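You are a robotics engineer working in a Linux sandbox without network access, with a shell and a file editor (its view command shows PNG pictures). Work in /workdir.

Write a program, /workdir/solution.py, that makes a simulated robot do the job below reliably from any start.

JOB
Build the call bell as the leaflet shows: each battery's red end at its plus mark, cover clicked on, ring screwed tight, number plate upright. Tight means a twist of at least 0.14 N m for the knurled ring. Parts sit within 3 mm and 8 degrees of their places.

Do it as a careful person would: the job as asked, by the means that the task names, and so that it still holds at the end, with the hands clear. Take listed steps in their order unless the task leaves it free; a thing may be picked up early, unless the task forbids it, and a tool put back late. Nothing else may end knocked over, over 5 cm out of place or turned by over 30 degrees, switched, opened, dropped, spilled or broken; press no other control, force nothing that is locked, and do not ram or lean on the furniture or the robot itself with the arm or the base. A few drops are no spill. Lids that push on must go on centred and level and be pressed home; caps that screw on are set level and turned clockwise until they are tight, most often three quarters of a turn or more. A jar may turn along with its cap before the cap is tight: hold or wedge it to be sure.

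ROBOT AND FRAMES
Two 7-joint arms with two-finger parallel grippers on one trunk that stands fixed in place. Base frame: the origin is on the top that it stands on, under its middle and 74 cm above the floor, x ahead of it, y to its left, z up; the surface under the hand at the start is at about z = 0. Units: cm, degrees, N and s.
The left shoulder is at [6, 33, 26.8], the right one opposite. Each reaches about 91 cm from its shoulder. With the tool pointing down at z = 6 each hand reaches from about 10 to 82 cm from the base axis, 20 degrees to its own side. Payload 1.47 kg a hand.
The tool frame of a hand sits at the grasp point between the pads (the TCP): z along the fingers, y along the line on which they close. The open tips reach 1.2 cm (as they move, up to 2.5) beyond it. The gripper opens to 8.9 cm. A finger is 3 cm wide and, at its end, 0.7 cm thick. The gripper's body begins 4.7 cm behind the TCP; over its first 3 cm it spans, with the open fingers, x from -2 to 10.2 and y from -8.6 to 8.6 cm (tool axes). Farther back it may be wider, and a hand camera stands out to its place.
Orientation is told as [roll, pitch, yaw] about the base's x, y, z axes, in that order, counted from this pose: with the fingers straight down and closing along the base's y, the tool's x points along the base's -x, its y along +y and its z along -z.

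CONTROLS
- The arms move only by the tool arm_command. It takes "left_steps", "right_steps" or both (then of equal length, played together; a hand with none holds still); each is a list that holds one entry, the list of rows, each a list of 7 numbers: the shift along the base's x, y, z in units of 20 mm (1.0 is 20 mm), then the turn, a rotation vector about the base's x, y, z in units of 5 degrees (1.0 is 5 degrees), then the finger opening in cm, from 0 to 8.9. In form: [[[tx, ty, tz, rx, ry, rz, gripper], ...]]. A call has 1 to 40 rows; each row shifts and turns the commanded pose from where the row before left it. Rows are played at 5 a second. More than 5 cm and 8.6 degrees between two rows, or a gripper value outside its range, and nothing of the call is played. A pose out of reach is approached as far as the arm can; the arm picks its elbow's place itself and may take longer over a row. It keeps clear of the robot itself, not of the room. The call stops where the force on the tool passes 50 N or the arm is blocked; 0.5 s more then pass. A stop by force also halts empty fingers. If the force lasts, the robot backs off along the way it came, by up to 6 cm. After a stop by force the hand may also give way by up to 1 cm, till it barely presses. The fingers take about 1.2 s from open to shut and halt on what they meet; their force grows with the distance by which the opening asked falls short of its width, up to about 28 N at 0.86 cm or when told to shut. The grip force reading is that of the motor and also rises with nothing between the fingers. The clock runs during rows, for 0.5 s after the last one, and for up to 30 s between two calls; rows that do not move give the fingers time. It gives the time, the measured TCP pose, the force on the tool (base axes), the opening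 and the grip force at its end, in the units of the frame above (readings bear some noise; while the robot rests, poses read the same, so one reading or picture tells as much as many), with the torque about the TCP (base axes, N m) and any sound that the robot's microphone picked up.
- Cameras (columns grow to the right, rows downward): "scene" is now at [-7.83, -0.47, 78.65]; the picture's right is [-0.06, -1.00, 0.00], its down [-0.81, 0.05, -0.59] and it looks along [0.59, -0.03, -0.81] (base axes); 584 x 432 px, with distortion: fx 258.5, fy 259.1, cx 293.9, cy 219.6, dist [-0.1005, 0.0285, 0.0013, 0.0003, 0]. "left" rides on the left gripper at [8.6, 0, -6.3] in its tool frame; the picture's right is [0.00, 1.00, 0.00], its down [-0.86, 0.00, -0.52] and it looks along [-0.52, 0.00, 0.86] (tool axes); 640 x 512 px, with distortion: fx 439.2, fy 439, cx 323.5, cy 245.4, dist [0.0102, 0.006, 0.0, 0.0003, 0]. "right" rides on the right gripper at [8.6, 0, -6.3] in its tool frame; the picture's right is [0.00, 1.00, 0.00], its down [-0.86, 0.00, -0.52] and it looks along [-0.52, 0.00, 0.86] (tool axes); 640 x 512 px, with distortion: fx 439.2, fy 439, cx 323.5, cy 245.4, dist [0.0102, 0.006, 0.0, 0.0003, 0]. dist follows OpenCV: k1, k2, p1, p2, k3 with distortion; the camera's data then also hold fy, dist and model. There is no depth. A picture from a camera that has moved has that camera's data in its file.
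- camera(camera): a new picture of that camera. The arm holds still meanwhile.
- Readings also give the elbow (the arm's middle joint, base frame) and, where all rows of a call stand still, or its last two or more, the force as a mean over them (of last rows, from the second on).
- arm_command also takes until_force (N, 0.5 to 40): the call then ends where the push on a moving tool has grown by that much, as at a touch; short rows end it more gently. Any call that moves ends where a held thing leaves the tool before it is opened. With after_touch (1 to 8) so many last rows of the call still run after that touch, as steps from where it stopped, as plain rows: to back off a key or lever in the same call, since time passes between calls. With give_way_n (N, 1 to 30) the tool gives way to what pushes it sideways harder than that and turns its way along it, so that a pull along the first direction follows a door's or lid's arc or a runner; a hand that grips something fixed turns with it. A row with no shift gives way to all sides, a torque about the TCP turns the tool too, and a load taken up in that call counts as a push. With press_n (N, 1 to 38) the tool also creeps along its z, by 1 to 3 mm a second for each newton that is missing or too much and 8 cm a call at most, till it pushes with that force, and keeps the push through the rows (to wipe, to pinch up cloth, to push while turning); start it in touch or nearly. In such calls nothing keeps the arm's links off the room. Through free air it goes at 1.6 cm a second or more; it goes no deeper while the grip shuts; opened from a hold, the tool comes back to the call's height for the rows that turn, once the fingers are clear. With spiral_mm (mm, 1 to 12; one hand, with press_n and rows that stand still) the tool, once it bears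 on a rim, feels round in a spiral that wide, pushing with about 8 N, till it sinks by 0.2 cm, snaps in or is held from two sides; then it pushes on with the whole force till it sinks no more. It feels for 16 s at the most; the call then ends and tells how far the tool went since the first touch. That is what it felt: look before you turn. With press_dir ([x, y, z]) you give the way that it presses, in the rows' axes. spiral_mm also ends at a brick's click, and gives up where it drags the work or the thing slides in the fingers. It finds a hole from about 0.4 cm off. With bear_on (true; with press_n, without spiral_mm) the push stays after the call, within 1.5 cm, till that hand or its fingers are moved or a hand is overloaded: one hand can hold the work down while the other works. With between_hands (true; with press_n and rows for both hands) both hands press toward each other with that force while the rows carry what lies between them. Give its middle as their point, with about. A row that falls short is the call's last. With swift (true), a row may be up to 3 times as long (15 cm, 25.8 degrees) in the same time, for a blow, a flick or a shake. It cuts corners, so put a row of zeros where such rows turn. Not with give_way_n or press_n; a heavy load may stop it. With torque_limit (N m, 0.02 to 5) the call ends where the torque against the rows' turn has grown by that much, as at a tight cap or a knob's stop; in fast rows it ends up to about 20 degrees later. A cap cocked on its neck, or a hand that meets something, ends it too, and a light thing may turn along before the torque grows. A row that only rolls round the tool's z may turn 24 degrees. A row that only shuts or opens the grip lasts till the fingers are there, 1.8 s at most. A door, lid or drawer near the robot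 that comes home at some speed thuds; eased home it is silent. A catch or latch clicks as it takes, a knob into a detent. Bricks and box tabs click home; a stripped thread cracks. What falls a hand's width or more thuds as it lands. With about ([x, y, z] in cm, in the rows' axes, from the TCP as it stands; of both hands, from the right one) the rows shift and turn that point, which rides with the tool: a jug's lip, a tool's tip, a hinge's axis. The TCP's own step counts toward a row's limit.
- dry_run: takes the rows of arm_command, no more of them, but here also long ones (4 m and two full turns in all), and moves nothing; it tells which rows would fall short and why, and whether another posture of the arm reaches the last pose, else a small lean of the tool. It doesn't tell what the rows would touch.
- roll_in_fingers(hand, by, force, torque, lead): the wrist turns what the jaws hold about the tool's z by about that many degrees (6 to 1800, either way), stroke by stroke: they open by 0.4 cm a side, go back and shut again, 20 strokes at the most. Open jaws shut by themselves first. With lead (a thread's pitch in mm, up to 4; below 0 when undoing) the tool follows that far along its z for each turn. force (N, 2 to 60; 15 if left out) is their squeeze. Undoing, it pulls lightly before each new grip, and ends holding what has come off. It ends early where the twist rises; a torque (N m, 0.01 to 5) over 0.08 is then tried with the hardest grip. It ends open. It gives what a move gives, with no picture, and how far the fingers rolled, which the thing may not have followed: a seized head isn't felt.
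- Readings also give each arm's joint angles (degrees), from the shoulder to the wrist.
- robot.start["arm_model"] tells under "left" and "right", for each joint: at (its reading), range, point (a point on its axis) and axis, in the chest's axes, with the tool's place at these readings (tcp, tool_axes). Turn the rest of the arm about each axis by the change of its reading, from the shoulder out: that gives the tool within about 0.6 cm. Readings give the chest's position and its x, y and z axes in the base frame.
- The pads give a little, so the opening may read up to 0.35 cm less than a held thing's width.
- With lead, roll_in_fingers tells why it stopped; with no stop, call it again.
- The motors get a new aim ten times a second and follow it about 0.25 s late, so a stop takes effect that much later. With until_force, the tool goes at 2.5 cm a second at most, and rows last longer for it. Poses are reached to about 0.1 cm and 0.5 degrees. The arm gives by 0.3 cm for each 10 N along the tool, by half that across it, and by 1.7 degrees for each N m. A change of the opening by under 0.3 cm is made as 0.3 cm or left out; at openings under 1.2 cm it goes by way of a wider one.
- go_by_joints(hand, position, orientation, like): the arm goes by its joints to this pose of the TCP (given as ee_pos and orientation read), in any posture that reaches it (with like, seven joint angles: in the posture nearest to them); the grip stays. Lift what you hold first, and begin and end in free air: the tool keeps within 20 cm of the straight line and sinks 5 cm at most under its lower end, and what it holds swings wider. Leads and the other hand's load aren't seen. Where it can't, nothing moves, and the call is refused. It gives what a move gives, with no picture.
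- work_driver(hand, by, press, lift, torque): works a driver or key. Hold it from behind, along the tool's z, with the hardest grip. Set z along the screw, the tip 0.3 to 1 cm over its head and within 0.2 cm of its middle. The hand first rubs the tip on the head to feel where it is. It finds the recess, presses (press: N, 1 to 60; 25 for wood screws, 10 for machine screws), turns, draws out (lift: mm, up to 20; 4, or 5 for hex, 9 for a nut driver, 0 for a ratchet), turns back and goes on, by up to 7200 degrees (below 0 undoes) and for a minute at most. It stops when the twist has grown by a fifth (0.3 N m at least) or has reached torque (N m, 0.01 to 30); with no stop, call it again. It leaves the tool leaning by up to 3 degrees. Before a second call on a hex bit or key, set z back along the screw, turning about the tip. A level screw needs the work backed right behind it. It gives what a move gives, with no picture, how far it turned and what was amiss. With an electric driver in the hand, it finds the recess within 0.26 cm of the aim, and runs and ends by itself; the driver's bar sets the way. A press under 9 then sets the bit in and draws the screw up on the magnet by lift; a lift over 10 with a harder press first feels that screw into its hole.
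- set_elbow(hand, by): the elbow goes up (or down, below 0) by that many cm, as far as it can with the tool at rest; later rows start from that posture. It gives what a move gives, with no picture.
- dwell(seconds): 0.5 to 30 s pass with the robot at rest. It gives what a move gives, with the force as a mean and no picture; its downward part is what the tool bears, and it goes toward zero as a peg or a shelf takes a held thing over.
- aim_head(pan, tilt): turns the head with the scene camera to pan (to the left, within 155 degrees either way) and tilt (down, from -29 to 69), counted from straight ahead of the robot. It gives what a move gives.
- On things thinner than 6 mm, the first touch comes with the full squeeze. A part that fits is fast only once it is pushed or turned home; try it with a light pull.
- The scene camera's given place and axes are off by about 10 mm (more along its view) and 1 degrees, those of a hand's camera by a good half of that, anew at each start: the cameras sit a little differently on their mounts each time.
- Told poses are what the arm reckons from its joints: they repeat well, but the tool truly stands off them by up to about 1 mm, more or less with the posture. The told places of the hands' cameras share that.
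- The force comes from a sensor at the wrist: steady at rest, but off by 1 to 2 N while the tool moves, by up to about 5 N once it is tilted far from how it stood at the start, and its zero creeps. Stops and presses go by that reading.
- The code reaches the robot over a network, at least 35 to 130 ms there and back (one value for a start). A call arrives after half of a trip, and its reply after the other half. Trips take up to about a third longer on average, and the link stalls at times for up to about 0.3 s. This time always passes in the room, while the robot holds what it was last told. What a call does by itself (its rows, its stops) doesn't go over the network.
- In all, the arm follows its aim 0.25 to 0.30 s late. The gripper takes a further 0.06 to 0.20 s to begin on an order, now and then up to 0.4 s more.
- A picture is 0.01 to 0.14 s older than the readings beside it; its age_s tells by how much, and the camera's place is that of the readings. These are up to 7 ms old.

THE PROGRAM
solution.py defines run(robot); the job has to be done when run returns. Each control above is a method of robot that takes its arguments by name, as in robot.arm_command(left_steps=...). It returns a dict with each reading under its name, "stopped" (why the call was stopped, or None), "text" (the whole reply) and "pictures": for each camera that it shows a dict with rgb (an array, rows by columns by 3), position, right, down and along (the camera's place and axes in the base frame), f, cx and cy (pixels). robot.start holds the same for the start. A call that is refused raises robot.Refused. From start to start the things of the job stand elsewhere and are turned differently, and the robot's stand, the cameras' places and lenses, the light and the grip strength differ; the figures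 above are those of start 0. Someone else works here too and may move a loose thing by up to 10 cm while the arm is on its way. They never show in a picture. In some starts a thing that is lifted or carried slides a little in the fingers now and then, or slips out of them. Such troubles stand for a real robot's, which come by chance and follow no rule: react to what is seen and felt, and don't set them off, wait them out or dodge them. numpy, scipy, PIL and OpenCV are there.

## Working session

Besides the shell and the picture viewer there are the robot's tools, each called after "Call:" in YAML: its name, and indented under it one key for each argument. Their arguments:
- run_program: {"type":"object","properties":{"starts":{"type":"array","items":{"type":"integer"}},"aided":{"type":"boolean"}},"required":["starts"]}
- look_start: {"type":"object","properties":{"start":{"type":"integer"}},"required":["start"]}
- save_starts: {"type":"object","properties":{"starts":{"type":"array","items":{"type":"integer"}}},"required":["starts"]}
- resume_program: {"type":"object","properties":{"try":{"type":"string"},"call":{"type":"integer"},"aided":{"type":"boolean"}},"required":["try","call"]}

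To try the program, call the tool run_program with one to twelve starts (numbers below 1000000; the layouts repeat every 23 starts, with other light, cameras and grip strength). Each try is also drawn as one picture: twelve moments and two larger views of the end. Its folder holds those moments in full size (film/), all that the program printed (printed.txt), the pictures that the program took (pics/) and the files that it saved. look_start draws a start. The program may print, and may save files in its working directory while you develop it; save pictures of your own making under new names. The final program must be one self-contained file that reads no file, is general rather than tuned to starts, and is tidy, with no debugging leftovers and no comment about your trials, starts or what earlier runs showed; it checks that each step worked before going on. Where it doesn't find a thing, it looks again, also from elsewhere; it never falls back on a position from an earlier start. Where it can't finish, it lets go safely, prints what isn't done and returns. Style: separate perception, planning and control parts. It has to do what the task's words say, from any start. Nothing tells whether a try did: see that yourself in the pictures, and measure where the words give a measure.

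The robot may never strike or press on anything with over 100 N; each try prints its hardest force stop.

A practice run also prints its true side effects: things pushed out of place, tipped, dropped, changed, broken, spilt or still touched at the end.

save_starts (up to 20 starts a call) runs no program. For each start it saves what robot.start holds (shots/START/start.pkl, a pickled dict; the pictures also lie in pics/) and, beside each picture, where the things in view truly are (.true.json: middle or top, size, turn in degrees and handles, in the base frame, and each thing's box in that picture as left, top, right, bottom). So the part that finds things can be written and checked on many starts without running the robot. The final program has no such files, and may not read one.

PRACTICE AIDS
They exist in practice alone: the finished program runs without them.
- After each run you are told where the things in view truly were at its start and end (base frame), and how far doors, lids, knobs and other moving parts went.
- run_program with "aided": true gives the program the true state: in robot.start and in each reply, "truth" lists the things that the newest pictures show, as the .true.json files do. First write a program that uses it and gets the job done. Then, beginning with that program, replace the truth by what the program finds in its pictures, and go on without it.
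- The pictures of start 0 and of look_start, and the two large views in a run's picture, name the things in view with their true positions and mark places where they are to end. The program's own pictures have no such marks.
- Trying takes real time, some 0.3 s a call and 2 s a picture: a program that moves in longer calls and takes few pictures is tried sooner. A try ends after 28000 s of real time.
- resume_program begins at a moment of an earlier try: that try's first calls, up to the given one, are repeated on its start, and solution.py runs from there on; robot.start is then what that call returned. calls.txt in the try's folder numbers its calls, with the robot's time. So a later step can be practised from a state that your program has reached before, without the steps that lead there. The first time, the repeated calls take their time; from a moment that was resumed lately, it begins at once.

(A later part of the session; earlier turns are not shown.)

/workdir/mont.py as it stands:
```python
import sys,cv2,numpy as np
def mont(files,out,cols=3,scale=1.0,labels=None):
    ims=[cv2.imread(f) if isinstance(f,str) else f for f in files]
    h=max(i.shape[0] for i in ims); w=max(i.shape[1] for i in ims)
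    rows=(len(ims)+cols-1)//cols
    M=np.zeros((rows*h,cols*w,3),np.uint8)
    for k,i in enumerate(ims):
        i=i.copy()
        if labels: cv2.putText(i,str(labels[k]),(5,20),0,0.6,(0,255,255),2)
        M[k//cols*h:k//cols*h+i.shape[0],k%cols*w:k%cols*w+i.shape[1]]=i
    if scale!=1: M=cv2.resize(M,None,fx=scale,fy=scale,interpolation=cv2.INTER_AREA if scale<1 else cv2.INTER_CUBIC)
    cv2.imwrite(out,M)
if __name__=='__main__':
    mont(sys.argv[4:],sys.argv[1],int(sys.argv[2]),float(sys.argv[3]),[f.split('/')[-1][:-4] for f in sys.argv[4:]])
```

```bash
cd /workdir && cat src/c3_scene.py src/d_planning.py src/e_control.py
```

```text
# ======================================================================================
# Perception: what stands where
# ======================================================================================

LEVELS = (0.0, 1.0)
CONVINCING = 0.55
LYING = shift(z=0.7) @ turn(x=-90)


def table_colour(views):
    """The commonest colour of the top in front of the robot."""
    spots = grid(np.arange(12.0, 80), np.arange(-30.0, 35), [0])
    samples = []
    for view in views:
        pixels = view.project(spots)
        samples.append(view.read(view.rgb, pixels[view.read(open_pixels(view, ()), pixels) > 0]) + 1)
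    samples = np.concatenate(samples)
    samples = samples[samples.sum(1) > 0.6 * np.median(samples.sum(1))]
    hues = np.log(samples[:, [0, 2]] / samples[:, 1:2])
    near = cKDTree(hues).query_ball_point(hues[::10], 0.05)
    return np.median(samples[max(near, key=len)], axis=0)


def within_reach(places):
    return (places[:, 0] > -12) & (np.linalg.norm(places[:, :2], axis=1) < 105) & (np.abs(places[:, 1]) < 68)


def rests(kind):
    """The poses in which a thing lies on the table or on a board."""
    if kind not in PARTS:
        return [np.eye(4)]
    return [shift(z=level) @ (LYING if kind == "battery" else np.eye(4)) for level in LEVELS]


def search_for(kind, views, others, allowed=within_reach):
    """The convincing finds of one kind, best first."""
    found = []
    for score, thing in Search(kind, views, others).find(rests(kind), allowed):
        if score > CONVINCING - 0.15 * (kind == "leaflet") and all(
                np.linalg.norm(thing.middle - other.middle) > 0.55 * thing.shape.reach for other in found):
            thing.score = score
            found.append(thing)
    return found


def find_boards(views, others):
    """The two boards: of all that look like one, the best two that do not overlap."""
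    pairs = [(a, b) for a in search_for("battery board", views, others) + [None]
             for b in search_for("parts board", views, others) + [None]
             if a is None or b is None or np.linalg.norm(a.middle - b.middle) > 14]
    boards = [board for board in max(pairs, key=lambda pair: sum(b.score for b in pair if b)) if board]
    for board in boards:
        fit_edges(board, views, others, (0.4, 0.4, 0.01, 0.01, 0.01, 2))
    return boards


def face_cradles(board, views, others):
    """Turns the battery board so that its posts are on the side where the pictures show them."""
    feet = np.array([stud.frame[:3, 3] for stud in board.shape.studs])
    sides = [board.frame, board.frame @ turn(z=180)]
    contrasts = []
    for frame in sides:
        points, values = apply(frame, feet), [0.0]
        for view in views:
            size = max(1, int(0.5 * view.focal[0] / np.linalg.norm(board.middle - view.eye)))
            grey = np.log(view.rgb.sum(2) + 20)
            for column, row in np.int32(view.project(points[view.shows(points, others)])):
                patch = grey[max(row - size, 0):row + size + 1, max(column - size, 0):column + size + 1]
                values.append(np.median(patch) - patch.min())
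        contrasts.append(np.median(values))
    board.frame = sides[int(np.argmax(contrasts))]


def find_plate(board, views, others):
    """The plate in its stand, at either side of the parts board; the board is turned to match."""
    search = Search("plate", views, others)
    tries = []
    for side in (board.frame, board.frame @ turn(z=180)):
        plate = search.refine(side @ shift(0, 7.5, 1.0), (0.25, 0.25, 0, 1, 1, 1.5), 6)
        plate.score = search.score(plate)
        tries.append((plate, side))
    plate, board.frame = max(tries, key=lambda pair: pair[0].score)
    return plate if plate.score > 0.45 else None


def find_cloth(views, things):
    """Points that fill the room which the red cloth may take up, or None."""
    step = 1.25
    xs, ys = np.arange(0, 115, step), np.arange(-60, 75, step)
    points = grid(xs, ys, np.arange(0.6, 13.5, step))
    votes, vetoes = np.zeros(len(points), bool), np.zeros(len(points), bool)
    for view in views:
        mask = cv2.morphologyEx(np.uint8(likeness(view, "cloth") > 0.5), cv2.MORPH_CLOSE, np.ones((11, 11)))
        pixels = view.project(points)
        shown = view.read(open_pixels(view, things), pixels) > 0
        votes |= shown & (view.read(mask, pixels) > 0)
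        vetoes |= shown & (view.read(mask, pixels) == 0)
    filled = (votes & ~vetoes).reshape(len(xs), len(ys), -1)
    count, labels, stats, _ = cv2.connectedComponentsWithStats(np.uint8(filled[..., :2].any(2)))
    ground = (labels > 0) & (stats[labels, cv2.CC_STAT_AREA] * step ** 2 > 50)
    heights = 1.5 + 1.7 * step * distance_transform_edt(ground)
    filled &= ground[..., None] & (points[:, 2].reshape(filled.shape) < heights[..., None])
    return cKDTree(points[filled.ravel()]) if filled.any() else None


def levelled(thing):
    """The thing's pose if it lies level on the table or a board, or None if it clearly does not."""
    lying = LYING if thing.kind == "battery" else np.eye(4)
    axis = thing.frame[:3, 2]
    wanted = unit(axis * (1, 1, 0)) if thing.kind == "battery" else UP
    pivot = pose(thing.middle)
    frame = pivot @ turn(*(unit(np.cross(axis, wanted)) * angle_between(axis, wanted))) @ inverse(pivot) @ thing.frame
    level = min(LEVELS, key=lambda level: abs(frame[2, 3] - lying[2, 3] - level))
    if angle_between(axis, wanted) > 7 or abs(frame[2, 3] - lying[2, 3] - level) > 0.45:
        return None
    return shift(z=level + lying[2, 3] - frame[2, 3]) @ frame


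def pin_down(thing, views, others, spread=(0.5, 0.5, 0.5, 14, 14, 8)):
    """Fits a part in all its freedoms to close views, starting from its pose; returns its score."""
    search = Search(thing.kind, views, others)
    fits = []
    for scale in (1.0, 1.0, 0.3):
        fit = search.refine(thing.frame, scale * np.array(spread), 15)
        fits.append((fit_edges(fit, views, others, (0.3, 0.3, 0.3, 4, 4, 4)).mean(), fit))
    share, best = max(fits, key=lambda pair: pair[0])
    frame = levelled(best)
    if frame is not None:
        flat = Thing(thing.kind, frame)
        if fit_edges(flat, views, others, (0.3, 0.3, 0.01, 0.05, 0.05, 3), (4, 3, 2, 1.5)).mean() > share - 0.12:
            best = flat
    thing.frame = best.frame
    return search.score(thing)


# ======================================================================================
# Planning
# ======================================================================================

DOWN = turn(x=180)


def hand_pose(position, heading, pitch=0.0):
    """Fingers down with the camera towards heading; pitch leans the fingers to the camera's side."""
    return standing(*position, heading) @ turn(y=-pitch) @ DOWN


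def effort(joints, start):
    """About how many seconds the way from start to each posture takes, with a charge on odd postures."""
    return np.abs(joints - start).max(-1) / 55 + np.abs(joints[..., 2]) / 40 + np.abs(joints[..., 4]) / 70


class Planner:
    """Finds postures and ways that keep clear of all that is known."""

    def __init__(self, world, arms):
        self.world, self.arms = world, arms

    def gaps(self, points, skip=()):
        """The distance from each point to the table or the nearest thing on it."""
        gaps = points[..., 2].copy()
        for thing in self.world.things:
            if thing not in skip:
                margin = 1.0 if thing.kind == "leaflet" else 0.0
                near = np.linalg.norm(points - thing.middle, axis=-1) - thing.shape.reach - margin < np.minimum(gaps, 12)
                gaps[near] = np.minimum(gaps[near], thing.distance(points[near]) - margin)
        if self.world.cloth is not None:
            low = gaps > points[..., 2] - 20
            gaps[low] = np.minimum(gaps[low], self.world.cloth.query(points[low], distance_upper_bound=12)[0])
        return gaps

    def robot_gaps(self, arm, points):
        """The distance from each point to the mast, the arms' columns and the other arm."""
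        solids = MAST + [Drum(6.5, (0, 33), each.chain.shoulder[:2]) for each in self.arms]
        gaps = np.min([solid.distance(points) for solid in solids], axis=0)
        for other in self.arms:
            if other is not arm:
                centres, radii = other.chain.spheres(other.joints)
                hand = apply(other.tool, [(0, 0, -9), (8, 0, -8), (0, 0, -1)])
                for centre, radius in zip(np.r_[centres[0], hand], np.r_[radii, 9, 4, 7]):
                    gaps = np.minimum(gaps, np.linalg.norm(points - centre, axis=-1) - radius)
        return gaps

    def hand_room(self, tools, opening, skip=()):
        """The room left around the gripper at each tool pose."""
        points, need = gripper_points(opening)
        return (self.gaps(apply(tools, points), skip) - need).min(1)

    def room(self, arm, joints, opening, load=None, skip=()):
        """The room left around the arm, its gripper and the points of its load in each posture."""
        tools = arm.chain.forward(joints)[0]
        points, need = gripper_points(opening)
        if load is not None:
            points, need = np.r_[points, load], np.r_[need, np.zeros(len(load))]
        hand = apply(tools, points)
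        centres, radii = arm.chain.spheres(joints)
        upper_arm = np.linalg.norm(hand[:, ::4, None] - centres[:, None, :2], axis=-1) - radii[:2]
        own = np.min([self.robot_gaps(arm, hand).min(1) - 1.0, upper_arm.min((1, 2)),
                      (self.robot_gaps(arm, centres[:, 3:]) - radii[3:]).min(1) + 1.0], axis=0)
        return np.min([(self.gaps(hand, skip) - need).min(1), (self.gaps(centres, skip) - radii).min(1), 6 * own], axis=0)

    def raised(self, arm, joints, height):
        """The posture with the tool so much higher and a little closer, or None."""
        tool = arm.chain.forward(joints)[0][0]
        out = (tool[:3, 3] - arm.chain.shoulder) * (1, 1, 0)
        inwards = -unit(out) * height * np.interp(np.linalg.norm(out), (20, 35, 55, 75), (-0.4, 0, 0, 0.45))
        found, reached = arm.chain.solve((pose(inwards + height * UP) @ tool)[None], joints)
        return found[0] if reached[0] and abs(found[0, 6] - joints[6]) < 90 else None

    def route(self, arm, goal):
        """Postures that lead to the goal, over higher ones where the direct way is not clear, or None."""
        heights = (0, 5, 11, 18, 27)
        ends = [[self.raised(arm, joints, h) if h else joints for h in heights] for joints in (arm.joints, goal)]
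        for i, j in sorted(np.ndindex(5, 5), key=lambda pair: (max(pair), sum(pair))):
            if ends[0][i] is None or ends[1][j] is None:
                continue
            stops = [arm.joints] + [ends[0][i]] * (i > 0) + [ends[1][j]] * (j > 0) + [goal]
            path = np.concatenate([np.linspace(a, b, int(np.abs(b - a).max() / 4) + 3) for a, b in zip(stops, stops[1:])])
            room = self.room(arm, path, arm.opening, arm.load_points(), skip=(arm.load,))
            places = arm.chain.forward(path)[0][:, :3, 3]
            allowed = [room[k] - 0.3 + 0.25 * np.linalg.norm(places - places[k], axis=1) for k in (0, -1)]
            if (room >= np.minimum(3.0, np.minimum(*allowed))).all():
                return stops[1:]
        return None

    def viewpoints(self, arm, target, distance, earlier=(), tilts=(0, 16, 31, 44)):
        """Postures from which the hand camera sees the target, best first; earlier sights are not repeated."""
        aim = unit(np.array([0, -0.08, 1.0]))
        tools = []
        for heading, tilt in grid(np.arange(0, 360, 15), tilts):
            tool = hand_pose((0, 0, 0), heading, 31 - tilt)
            camera = tool @ CAMERA_MOUNT
            tools.append(pose(target - distance * camera[:3, :3] @ aim - camera[:3, 3]) @ tool)
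        joints, reached = arm.chain.postures(np.array(tools))
        joints, cameras = joints[reached], np.array(tools)[reached] @ CAMERA_MOUNT
        if not len(joints):
            return []
        cost = effort(joints, arm.joints)
        sights = target - cameras[:, :3, 3]
        for eye in earlier:
            cost += 0.2 * np.maximum(0, 42 - angle_between(sights, target - eye))
        rays = cameras[:, None, :3, 3] + np.linspace(0, 1 - 5 / distance, 14)[:, None] * sights[:, None]
        cost += 20 * (self.gaps(rays, skip=(arm.load,)).min(1) < 1.0)
        clear = self.room(arm, joints, arm.opening, arm.load_points(), skip=(arm.load,)) > 2.0
        return list(joints[clear][np.argsort(cost[clear])])


# ======================================================================================
# Control
# ======================================================================================

class Link:
    """The line to the robot; it keeps the newest readings."""

    def __init__(self, robot):
        self.robot, self.readings = robot, robot.start

    def call(self, name, **arguments):
        try:
            reply = getattr(self.robot, name)(**arguments)
        except self.robot.Refused as refusal:
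            raise Trouble(f"{name} was refused: {refusal}") from None
        if "left_ee_pos" in reply:
            self.readings = reply
        return reply


class Arm:
    """One arm with its gripper, and what that holds."""

    FLIP = turn(y=180)

    def __init__(self, link, hand):
        self.link, self.hand = link, hand
        self.chain = Chain(link.robot.start, hand)
        self.order = WIDE_OPEN
        self.load = None
        self.hold = None

    def read(self, name):
        return np.array(self.link.readings[f"{self.hand}_{name}"], float)

    @property
    def tool(self):
        axes = Rotation.from_euler("xyz", self.read("orientation"), degrees=True).as_matrix()
        return pose(self.read("ee_pos"), axes) @ self.FLIP

    @property
    def joints(self):
        return self.read("joint angles")

    @property
    def opening(self):
        return float(self.read("grip_width"))

    def load_points(self):
        return None if self.load is None else apply(self.hold, self.load.shape.skin[::2])

    def play(self, steps, **options):
        """Plays rows of shifts and turns; the reply is that of the last call."""
        rows = [[*(step[:3] / 2).tolist(), *(step[3:] / 5).tolist(), float(self.order)] for step in np.array(steps, float)]
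        for first in range(0, len(rows), 40):
            reply = self.link.call("arm_command", **{f"{self.hand}_steps": [rows[first:first + 40]]}, **options)
            if reply["stopped"]:
                break
        return reply

    def line(self, goal, speed=10.0, **options):
        """Moves the tool straight to the goal at about speed cm a second."""
        offset, spin = difference(goal, self.tool)
        count = int(np.ceil(max(np.linalg.norm(offset) * 5 / speed, np.linalg.norm(spin) / 6, 1)))
        return self.play([np.r_[offset, spin] / count] * count + [np.zeros(6)], **options)

    def settle(self, goal, tolerance=0.03):
        """Moves to the goal in free air and corrects what is left."""
        for _ in range(3):
            offset, spin = difference(goal, self.tool)
            if np.linalg.norm(offset) < tolerance and np.linalg.norm(spin) < 0.4:
                break
            self.line(goal, 6.0)

    def grip(self, opening):
        self.order = min(opening, WIDE_OPEN)
        return self.play([np.zeros(6)] * 2)

    def go(self, joints):
        """Goes to a posture by the joints."""
        tool = self.chain.forward(joints)[0][0]
        angles = Rotation.from_matrix((tool @ self.FLIP)[:3, :3]).as_euler("xyz", degrees=True)
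        reply = self.link.call("go_by_joints", hand=self.hand, position=tool[:3, 3].tolist(),
                               orientation=angles.tolist(), like=np.asarray(joints).tolist())
        if reply["stopped"]:
            raise Trouble(f"the {self.hand} arm was stopped: {reply['stopped']}")
```

```bash
cd /workdir && cat dev.py collect.py lab.py data.py t.py
```

```text
# ---- development wrapper (not part of the final program) ----
import pickle as _pickle, time as _time
np.set_printoptions(precision=2, suppress=True, linewidth=200)
import builtins as _b
_log = None
def print(*a, **k):
    global _log
    if _log is None: _log = open('log.txt', 'w', buffering=1)
    _b.print(*a, file=_log)
    if str(a[0]).startswith(('Not done', 'The call bell')): _b.print(*a)
class _Proxy:
    def __init__(s, robot):
        s._r = robot; s.start = robot.start; s.Refused = robot.Refused; s.last = robot.start; s.n = 0; s.calls = 0; s.tag = ''; s.cpu = _time.process_time()
    def __getattr__(s, name):
        def call(**k):
            s.calls += 1
            cpu = _time.process_time() - s.cpu
            try:
                o = getattr(s._r, name)(**k)
            except s.Refused as e:
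                print('   #%d %s REFUSED %s' % (s.calls, name, str(e)[:200]), np.array(k.get('position', [0])), np.array(k.get('like', [0]))); raise
            if 'left_ee_pos' in o: s.last = o
            if name == 'camera':
                s.n += 1; c = k['camera']; p = dict(o['pictures'][c])
                cv2.imwrite('v%03d.png' % s.n, p.pop('rgb')[:, :, ::-1])
                _pickle.dump(dict(camera=c, picture=p, truth=o.get('truth'), tag=s.tag, last={a: b for a, b in s.last.items() if a not in ('pictures', 'truth', 'arm_model')}), open('v%03d.pkl' % s.n, 'wb'))
                print('   #%d picture %d %s cpu %.1f' % (s.calls, s.n, c, cpu))
            elif name in ('arm_command', 'go_by_joints'):
                h = k.get('hand') or ('left' if 'left_steps' in k else 'right')
                extra = [l[:200] for l in o['text'].split('\n') if not l.startswith(('left_', 'right_', 'clock', 'chest', 'head'))]
                opts = {a: b for a, b in k.items() if a not in ('left_steps', 'right_steps', 'hand', 'position', 'orientation', 'like')}
                print('   #%d t%.0f cpu%.1f %s %s' % (s.calls, o['clock'], cpu, name[:2], h[0]), o[h + '_ee_pos'], o[h + '_orientation'], 'F', o[h + '_ft_force'], 'Mz', o[h + '_moment'][2], 'w', o[h + '_grip_width'],
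                      *(['q', np.round(o[h + '_joint angles']).astype(int).tolist(), 'dq', int(np.abs(np.array(o[h + '_joint angles']) - k['like']).max())] if 'like' in k else []), opts or '', extra or '')
            s.cpu = _time.process_time()
            return o
        return call
_run = run
def run(robot):
    _pickle.dump({a: b for a, b in robot.start.items() if a != 'pictures'}, open('start.pkl', 'wb'))
    try:
        _run(_Proxy(robot))
    except Exception:
        import traceback; print(traceback.format_exc()); raise
NAMES={'call bell foot':'foot','bell battery':'battery','battery cover':'cover','radio module':'module','bell button':'button','knurled ring':'ring','table number plate':'plate','battery board':'battery board','bell parts board':'parts board','call bell leaflet':'leaflet'}
def from_truth(truth):
    w=World()
    for t in truth:
        if t['name'] in NAMES:
            k=NAMES[t['name']]; c=t['centre']
            f=standing(c[0],c[1],c[2]-t['size'][2]/2,t['yaw'])
            if k=='battery': f=standing(*c,t['yaw'])@turn(x=-90)
            w.things.append(Thing(k,f))
        elif 'shirt' in t['name']:
            c=np.array(t['centre']); P=grid(np.arange(-12,13,2),np.arange(-12,13,2),np.arange(0,12,2))
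            w.cloth=cKDTree(P[np.hypot(P[:,0],P[:,1])+P[:,2]*.7<12]+[c[0],c[1],0])
    return w
def run(robot):
    link=Link(robot); arms=[Arm(link,h) for h in('left','right')]; L,R=arms
    for a in arms: a.line(shift(z=max(0,38-a.tool[2,3]))@a.tool,12)
    for a,s in((R,-1),(L,1)):
        q,ok=a.chain.postures(np.array([hand_pose((28,36*s,38),90*s)])); a.go(q[0])
    link.call('aim_head',pan=10,tilt=60)
    robot.tag='scene'; o=link.call('camera',camera='scene'); T=list(o['truth'])
    w=from_truth(T); P=Planner(w,arms)
    def go(a,qs):
        for q in qs[:4]:
            r=P.route(a,q)
            if r is None: print('no route'); continue
            try:
                for s in r: a.go(s)
                return True
            except Trouble as e: print(e)
        print('FAILED')
    def shot(a,tag):
        robot.tag=tag; o=link.call('camera',camera=a.hand)
        for t in o['truth']:
            if not any(u['name']==t['name'] and np.linalg.norm(np.subtract(u['centre'],t['centre']))<1 for u in T): T.append(t); print('NEW',t['name'],t['centre'])
        P.world=from_truth(T)
        return o['pictures'][a.hand]['position']
    for a,x,y in [(L,38,36),(L,24,8),(L,46,10),(L,68,10)]:
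        if go(a,P.viewpoints(a,np.array([x,y,0.]),52,tilts=(0,10,20))): shot(a,'survey')
    def visit(a,t,n,d):
        eyes=[]
        for i in range(n):
            if go(a,P.viewpoints(a,t.middle,d,eyes)): eyes.append(shot(a,t.kind))
    visit(L,P.world.first('foot'),5,22)
    todo=[]
    for t in P.world.all('battery','cover')+P.world.all('module','button','ring','plate'):
        if t.middle[1]<-12 and t.middle[0]<40: todo.append(t)
        else: visit(L,t,2,20)
    if todo:
        go(L,L.chain.postures(np.array([hand_pose((28,36,38),90)]))[0])
        if go(R,P.viewpoints(R,np.array([26,-20,0.]),52,tilts=(0,10,20))): shot(R,'survey')
        visit(R,P.world.first('foot'),5,22)
        for t in todo: visit(R,t,2,20)
import sys,time
from data import *
from mont import mont
_src=''.join(open(f).read() for f in sorted(glob.glob('src/[a-e]*.py')))
exec(compile(_src,'ALL','exec')); open('ALL','w').write(_src)
np.set_printoptions(precision=2,suppress=True,linewidth=200)
exec(open('collect.py').read().split('def run')[0])
def tool_of(l,h): return pose(l[h+'_ee_pos'],Rotation.from_euler('xyz',l[h+'_orientation'],degrees=True).as_matrix())@turn(y=180)
def session(run):
    D=load(run); cams={c:Camera() for c in('scene','left','right')}; V=[]; T=[]; st=pickle.load(open(run+'/start.pkl','rb')); ch={h:Chain(st,h) for h in('left','right')}
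    for d in D:
        c=d['camera']; l=d['last']
        v=View(cams[c],d['picture'],*(() if c=='scene' else (tool_of(l,c),l[c+'_grip_width']))); v.robot_bodies=[b for h in ch for b in ch[h].bodies(np.array(l[h+'_joint angles']))[:1 if h==c else None]]+[m.corners() for m in MAST]; v.tag=d['tag']; v.name=c; v.file=d['file']; v.last=l; V.append(v)
        for t in d['truth'] or []:
            if not any(u['name']==t['name'] and np.linalg.norm(np.subtract(u['centre'],t['centre']))<1 for u in T): T.append(t)
    return cams,V,T
def draw(view,things,others=(),box=None,zoom=2,gamma=.7,size=None):
    im=cv2.imread(view.file); 
    if box is None:
        c=view.project(things[0].middle); r=size or int(things[0].shape.reach*view.focal[0]/np.linalg.norm(things[0].middle-view.eye)*1.2); box=(int(c[0]-r),int(c[1]-r),2*r,2*r); zoom=zoom*190/(2*r)
    M=np.array([[zoom,0,(.5-box[0])*zoom-.5],[0,zoom,(.5-box[1])*zoom-.5]])
    im=cv2.warpAffine((255*(im/255.)**gamma).astype(np.uint8),M,(int(box[2]*zoom),int(box[3]*zoom)),flags=cv2.INTER_CUBIC)
    for t in things:
        P,_=outline(t,view,[o for o in list(others)+list(things) if o is not t])
        for u in view.project(apply(t.frame,P))@M[:,:2].T+M[:,2]: cv2.circle(im,tuple(int(x*16) for x in u),16,(255,255,0),-1,cv2.LINE_AA,4)
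    return im
import glob,pickle,cv2,numpy as np
RUNS=sorted(glob.glob('runs/015_*')+glob.glob('runs/016_*'),key=lambda r:int(r.split('start')[1]))
def load(run):
    out=[]
    for f in sorted(glob.glob(run+'/v*.pkl')):
        d=pickle.load(open(f,'rb')); d['file']=f[:-4]+'.png'; d['picture']['rgb']=cv2.imread(d['file'])[:,:,::-1].copy(); out.append(d)
    return out
from lab import *
cal=pickle.load(open('cal.pkl','rb')); ims=[]; lab=[]
for r in RUNS:
    cams,V,T=session(r); w=from_truth(T); TT=[t for t in T if t['name'] in NAMES]; t0=time.time()
    sv=[v for v in V if v.tag=='survey' and v.name=='left']; cams['left'].table=table_colour(sv); cams['scene'].table=table_colour(V[:1])
    cams['left'].error,f=cal[r,'left']; cams['left'].calibrated=True
    known=search_for('leaflet',sv+V[:1],[])[:1]+[Thing('foot',f)]
    bs=find_boards(sv,known); known+=bs
    for k in PARTS[:-1]: known+=search_for(k,sv,known)[:2 if k=='battery' else 1]
    W=World(); W.things=known
    pl=find_plate(W.first('parts board'),sv,known); known+=[pl] if pl else []
    face_cradles(W.first('battery board'),sv,known)
    cl=find_cloth(sv,known)
    line=r[-7:]+' cloth %d %s '%(cl.n,cl.data.mean(0).round())+' plate %.2f '%(pl.score if pl else 0)
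    for b in bs:
        u=w.first(b.kind); line+='%.1f/%.0f '%(np.linalg.norm(u.middle-b.middle),abs(difference(u.frame,b.frame)[1][2]))
    line+='%.1fs\n     '%(time.time()-t0); t0=time.time()
    for t in known:
        if t.kind not in PARTS: continue
        vs=[v for v in V if v.tag==t.kind and v.name=='left' and np.linalg.norm(v.project(t.middle)-[323,210])<70]
        if not vs: continue
        oth=[o for o in known if o is not t]; s=pin_down(t,vs,oth)
        tt=min([x for x in TT if NAMES[x['name']]==t.kind],key=lambda x:np.linalg.norm(x['centre']-t.middle))
        tilt=angle_between(t.frame[:3,2],UP); tilt=abs(tilt-90) if t.kind=='battery' else tilt
        e=t.middle-tt['centre']; ttl=tt['tilt'] if t.kind!='battery' or tt['centre'][2]==1.5 else 0
        line+='|%s %.2f %.2f z%.2f %s'%(t.kind[:3],s,np.linalg.norm(e[:2]),e[2],'' if tilt<.5 and not ttl else 't%.0f/%d '%(tilt,ttl))
        if s<.6 or abs(tilt-ttl)>4: ims+=[draw(v,[t],oth) for v in vs]; lab+=[r[-7:]]*len(vs)
    print(line,'%.1fs'%(time.time()-t0))
if ims: mont(ims[:12],'v/a.png',6,.66,lab)
```

View /workdir/start0/pics/000_scene.png

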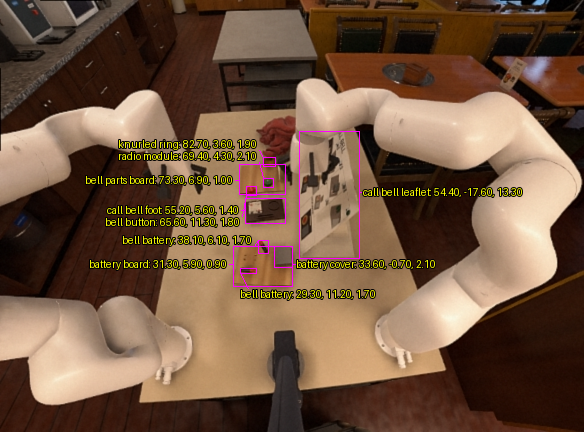

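```bash
cd /workdir && ls runs | head -50; cat mont.py tab.py; ls runs/016_start2* | head -80
```

```text
002_start1
004_start0
005_start0
006_start0
007_start0
008_start0
009_start0
010_start0
011_start0
012_start0
013_start0
014_start0
015_start14
015_start5
015_start7
016_start1
016_start12
016_start13
016_start18
016_start2
016_start22
016_start24
016_start27
016_start9
import sys,cv2,numpy as np
def mont(files,out,cols=3,scale=1.0,labels=None):
    ims=[cv2.imread(f) if isinstance(f,str) else f for f in files]
    h=max(i.shape[0] for i in ims); w=max(i.shape[1] for i in ims)
    rows=(len(ims)+cols-1)//cols
    M=np.zeros((rows*h,cols*w,3),np.uint8)
    for k,i in enumerate(ims):
        i=i.copy()
        if labels: cv2.putText(i,str(labels[k]),(5,20),0,0.6,(0,255,255),2)
        M[k//cols*h:k//cols*h+i.shape[0],k%cols*w:k%cols*w+i.shape[1]]=i
    if scale!=1: M=cv2.resize(M,None,fx=scale,fy=scale,interpolation=cv2.INTER_AREA if scale<1 else cv2.INTER_CUBIC)
    cv2.imwrite(out,M)
if __name__=='__main__':
    mont(sys.argv[4:],sys.argv[1],int(sys.argv[2]),float(sys.argv[3]),[f.split('/')[-1][:-4] for f in sys.argv[4:]])
import json,pickle,glob,os,sys
for s in range(40):
    if not os.path.exists(f'shots/{s}/start.pkl'): continue
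    d=pickle.load(open(f'shots/{s}/start.pkl','rb'))
    th={}
    for c in ['scene','right','left']:
        for t in json.load(open(f'shots/{s}/pics/000_{c}.true.json'))['things']:
            th[(t['name'],tuple(t.get('centre',[0])))]=t
    if s<5: continue
    print('START',s,'L',d['left_ee_pos'],'R',d['right_ee_pos'],d['head pan, tilt'])
    if s<25:
      for k in sorted(th):
        t=th[k]
        if 'size' not in t: print('  ',t); continue
        print('   %-12s'%t['name'][-12:],*t['centre'],'y',t['yaw'],'t',t['tilt'])
runs/016_start2:
calls.txt
film
film.png
log.txt
pics
printed.txt
solution.py
start.pkl
v001.pkl
v001.png
v002.pkl
v002.png
v003.pkl
v003.png
v004.pkl
v004.png
v005.pkl
v005.png
v006.pkl
v006.png
v007.pkl
v007.png
v008.pkl
v008.png
v009.pkl
v009.png
v010.pkl
v010.png
v011.pkl
v011.png
v012.pkl
v012.png
v013.pkl
v013.png
v014.pkl
v014.png
v015.pkl
v015.png
v016.pkl
v016.png
v017.pkl
v017.png
v018.pkl
v018.png
v019.pkl
v019.png
v020.pkl
v020.png
v021.pkl
v021.png
v022.pkl
v022.png
v023.pkl
v023.png
v024.pkl
v024.png
v025.pkl
v025.png
v026.pkl
v026.png
v027.pkl
v027.png
v028.pkl
v028.png
v029.pkl
v029.png
v030.pkl
v030.png

runs/016_start22:
calls.txt
film
film.png
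log.txt
pics
printed.txt
solution.py
start.pkl
v001.pkl
```

```bash
cd /workdir && for r in runs/00[89]* runs/01[0-4]*; do echo $r $(ls $r | grep -v -E "film|calls|printed|solution|pics" | tr '\n' ' '); done; cat xlib.py | head -80
```

```text
runs/008_start0 p_01.pkl p_01.png p_02.pkl p_02.png p_03.pkl p_03.png p_04.pkl p_04.png p_05.pkl p_05.png p_06.pkl p_06.png p_07.pkl p_07.png p_08.pkl p_08.png p_09.pkl p_09.png p_10.pkl p_10.png p_11.pkl p_11.png p_12.pkl p_12.png p_13.pkl p_13.png p_14.pkl p_14.png p_15.pkl p_15.png
runs/009_start0 p_01.pkl p_01.png p_02.pkl p_02.png p_03.pkl p_03.png p_04.pkl p_04.png p_05.pkl p_05.png
runs/010_start0 p_01.pkl p_01.png p_02.pkl p_02.png p_03.pkl p_03.png p_04.pkl p_04.png p_05.pkl p_05.png p_06.pkl p_06.png p_07.pkl p_07.png p_08.pkl p_08.png p_09.pkl p_09.png
runs/011_start0 p_01.pkl p_01.png p_02.pkl p_02.png p_03.pkl p_03.png p_04.pkl p_04.png p_05.pkl p_05.png p_06.pkl p_06.png p_07.pkl p_07.png p_08.pkl p_08.png p_09.pkl p_09.png p_10.pkl p_10.png p_11.pkl p_11.png p_12.pkl p_12.png p_13.pkl p_13.png p_14.pkl p_14.png p_15.pkl p_15.png p_16.pkl p_16.png p_17.pkl p_17.png p_18.pkl p_18.png p_19.pkl p_19.png p_20.pkl p_20.png
runs/012_start0 p_01.pkl p_01.png p_02.pkl p_02.png p_03.pkl p_03.png p_04.pkl p_04.png p_05.pkl p_05.png p_06.pkl p_06.png p_07.pkl p_07.png p_08.pkl p_08.png p_09.pkl p_09.png p_10.pkl p_10.png p_11.pkl p_11.png p_12.pkl p_12.png p_13.pkl p_13.png p_14.pkl p_14.png p_15.pkl p_15.png p_16.pkl p_16.png p_17.pkl p_17.png
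runs/013_start0 p_01.pkl p_01.png p_02.pkl p_02.png p_03.pkl p_03.png p_04.pkl p_04.png p_05.pkl p_05.png p_06.pkl p_06.png p_07.pkl p_07.png p_08.pkl p_08.png p_09.pkl p_09.png p_10.pkl p_10.png p_11.pkl p_11.png p_12.pkl p_12.png p_13.pkl p_13.png p_14.pkl p_14.png p_15.pkl p_15.png p_16.pkl p_16.png p_17.pkl p_17.png p_18.pkl p_18.png p_19.pkl p_19.png p_20.pkl p_20.png p_21.pkl p_21.png p_22.pkl p_22.png p_23.pkl p_23.png p_24.pkl p_24.png p_25.pkl p_25.png p_26.pkl p_26.png
runs/014_start0 p_01.pkl p_01.png p_02.pkl p_02.png p_03.pkl p_03.png p_04.pkl p_04.png p_05.pkl p_05.png p_06.pkl p_06.png p_07.pkl p_07.png p_08.pkl p_08.png p_09.pkl p_09.png
import numpy as np, cv2, pickle, time
from scipy.spatial.transform import Rotation as Rot
R0=np.diag([-1.,1.,-1.])
def Rof(o): return Rot.from_euler('xyz',o,degrees=True).as_matrix()@R0
def oof(R): return Rot.from_matrix(R@R0.T).as_euler('xyz',degrees=True)
class X:
    def __init__(s,robot):
        s.r=robot; s.last=robot.start; s.g={h:robot.start[h+'_grip_width'] for h in('left','right')}; s.n=0
    def pose(s,h): return np.array(s.last[h+'_ee_pos'],float),Rof(s.last[h+'_orientation'])
    def upd(s,o,show=True,h='left'):
        if h+'_ee_pos' in o: s.last=o
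        if show: print('  t',o.get('clock'),h,o.get(h+'_ee_pos'),o.get(h+'_orientation'),'F',o.get(h+'_ft_force'),'M',o.get(h+'_moment'),'w',o.get(h+'_grip_width'),o.get(h+'_finger_force'),'STOP' if o['stopped'] else '',[l[:160] for l in o['text'].split('\n') if not l.startswith(('left_','right_','clock','chest','head','left joints','right joints'))])
        return o
    def rows(s,h,p,R,g,step=4.,ang=8.):
        p0,Ra=s.pose(h)
        d=np.array(p,float)-p0 if p is not None else np.zeros(3)
        rv=np.degrees(Rot.from_matrix(R@Ra.T).as_rotvec()) if R is not None else np.zeros(3)
        n=int(max(1,np.ceil(np.linalg.norm(d)/step),np.ceil(np.linalg.norm(rv)/ang)))
        return [[*map(float,d/n/2),*map(float,rv/n/5),float(g)]]*n
    def move(s,h,p=None,o=None,g=None,step=4.,ang=8.,still=1,**k):
        if g is not None: s.g[h]=g
        R=None if o is None else (Rof(o) if np.ndim(o)==1 else o)
        rows=s.rows(h,p,R,s.g[h],step,ang)+[[0,0,0,0,0,0,s.g[h]]]*still
        for i in range(0,len(rows),40):
            out=s.upd(s.r.arm_command(**{h+'_steps':[rows[i:i+40]]},**k),h=h)
            if out['stopped']: break
        return out
    def rel(s,h,d,**k): return s.move(h,s.pose(h)[0]+np.array(d,float),**k)
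    def grip(s,h,g,n=2): 
        s.g[h]=g; return s.upd(s.r.arm_command(**{h+'_steps':[[[0,0,0,0,0,0,g]]*n]}),h=h)
    def pic(s,c,name=None):
        o=s.r.camera(camera=c); s.n+=1
        name=name or '%02d'%s.n
        o=dict(o,last={k:v for k,v in s.last.items() if k!='pictures'}); pickle.dump(o,open('p_%s.pkl'%name,'wb'))
        cv2.imwrite('p_%s.png'%name,o['pictures'][c]['rgb'][:,:,::-1])
        return o
CAMP=np.array([8.6,0,-6.3])
CAMR=np.array([[0,1,0],[-0.856,0,-0.517],[-0.517,0,0.856]]).T
def viewpose(tgt,dist,yaw,elev):
    R=Rot.from_euler('z',yaw,degrees=True).as_matrix()@Rot.from_euler('y',elev,degrees=True).as_matrix()@R0
    return np.array(tgt,float)-dist*R@CAMR[:,2]-R@CAMP,R
def goj(x,h,p,R,show=True):
    c=Chain(x.r.start,h); p=np.array(p,float)
    az=np.degrees(np.arctan2(p[1]-c.P[0][1],p[0]-c.P[0][0]))*c.A[0][2]
    q,e=c.ik(p,R,[az,10,0,110,0,60,0])
    try:
        return x.upd(x.r.go_by_joints(hand=h,position=[float(v) for v in p],orientation=[float(v) for v in oof(R)],like=[float(v) for v in q]),show,h)
    except x.r.Refused as ex:
        print('REFUSED',p,oof(R),q.round(),e,ex)
def tip(w): return -3.0+np.sqrt(5.5**2-((w-1.9)/2)**2)
def Rz(a): return Rot.from_euler('z',a,degrees=True).as_matrix()
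def Ry(a): return Rot.from_euler('y',a,degrees=True).as_matrix()
def tool(yaw,el=0): return Rz(yaw)@Ry(el)@R0
def truth(x,name):
    return [t for t in x.r.camera(camera='scene')['truth'] if t['name']==name]
def ptruth(x,h,*names):
    o=x.pic(h)
    for t in o['truth']:
        if any(n in t['name'] for n in names): print('   TRUE',t['name'],t['centre'],t['yaw'],t['tilt'],t['foot_top_z'])
def exact(x,h,p,R):
    x.move(h,p,R,step=2)
    x.move(h,p,R,step=2)
FC=np.array([55.175,5.635,0]);FY=94.87
def F(v): return FC+Rz(FY)@np.array(v,float)
def push(x,h,n,d=.15,fmax=30,names=()):
    for i in range(n):
        o=x.rel(h,[0,0,-d],step=.08,until_force=30,still=2)
        if o['left_ft_force'][2]>fmax: break
    ptruth(x,h,*names)
```

```bash
cd /workdir && python mont.py v/a.png 6 0.42 runs/010_start0/p_0*.png runs/011_start0/p_*.png && python mont.py v/b.png 6 0.42 runs/012_start0/p_*.png runs/013_start0/p_0[1-6].png runs/014_start0/p_*.png
```

```text
(no output)
```

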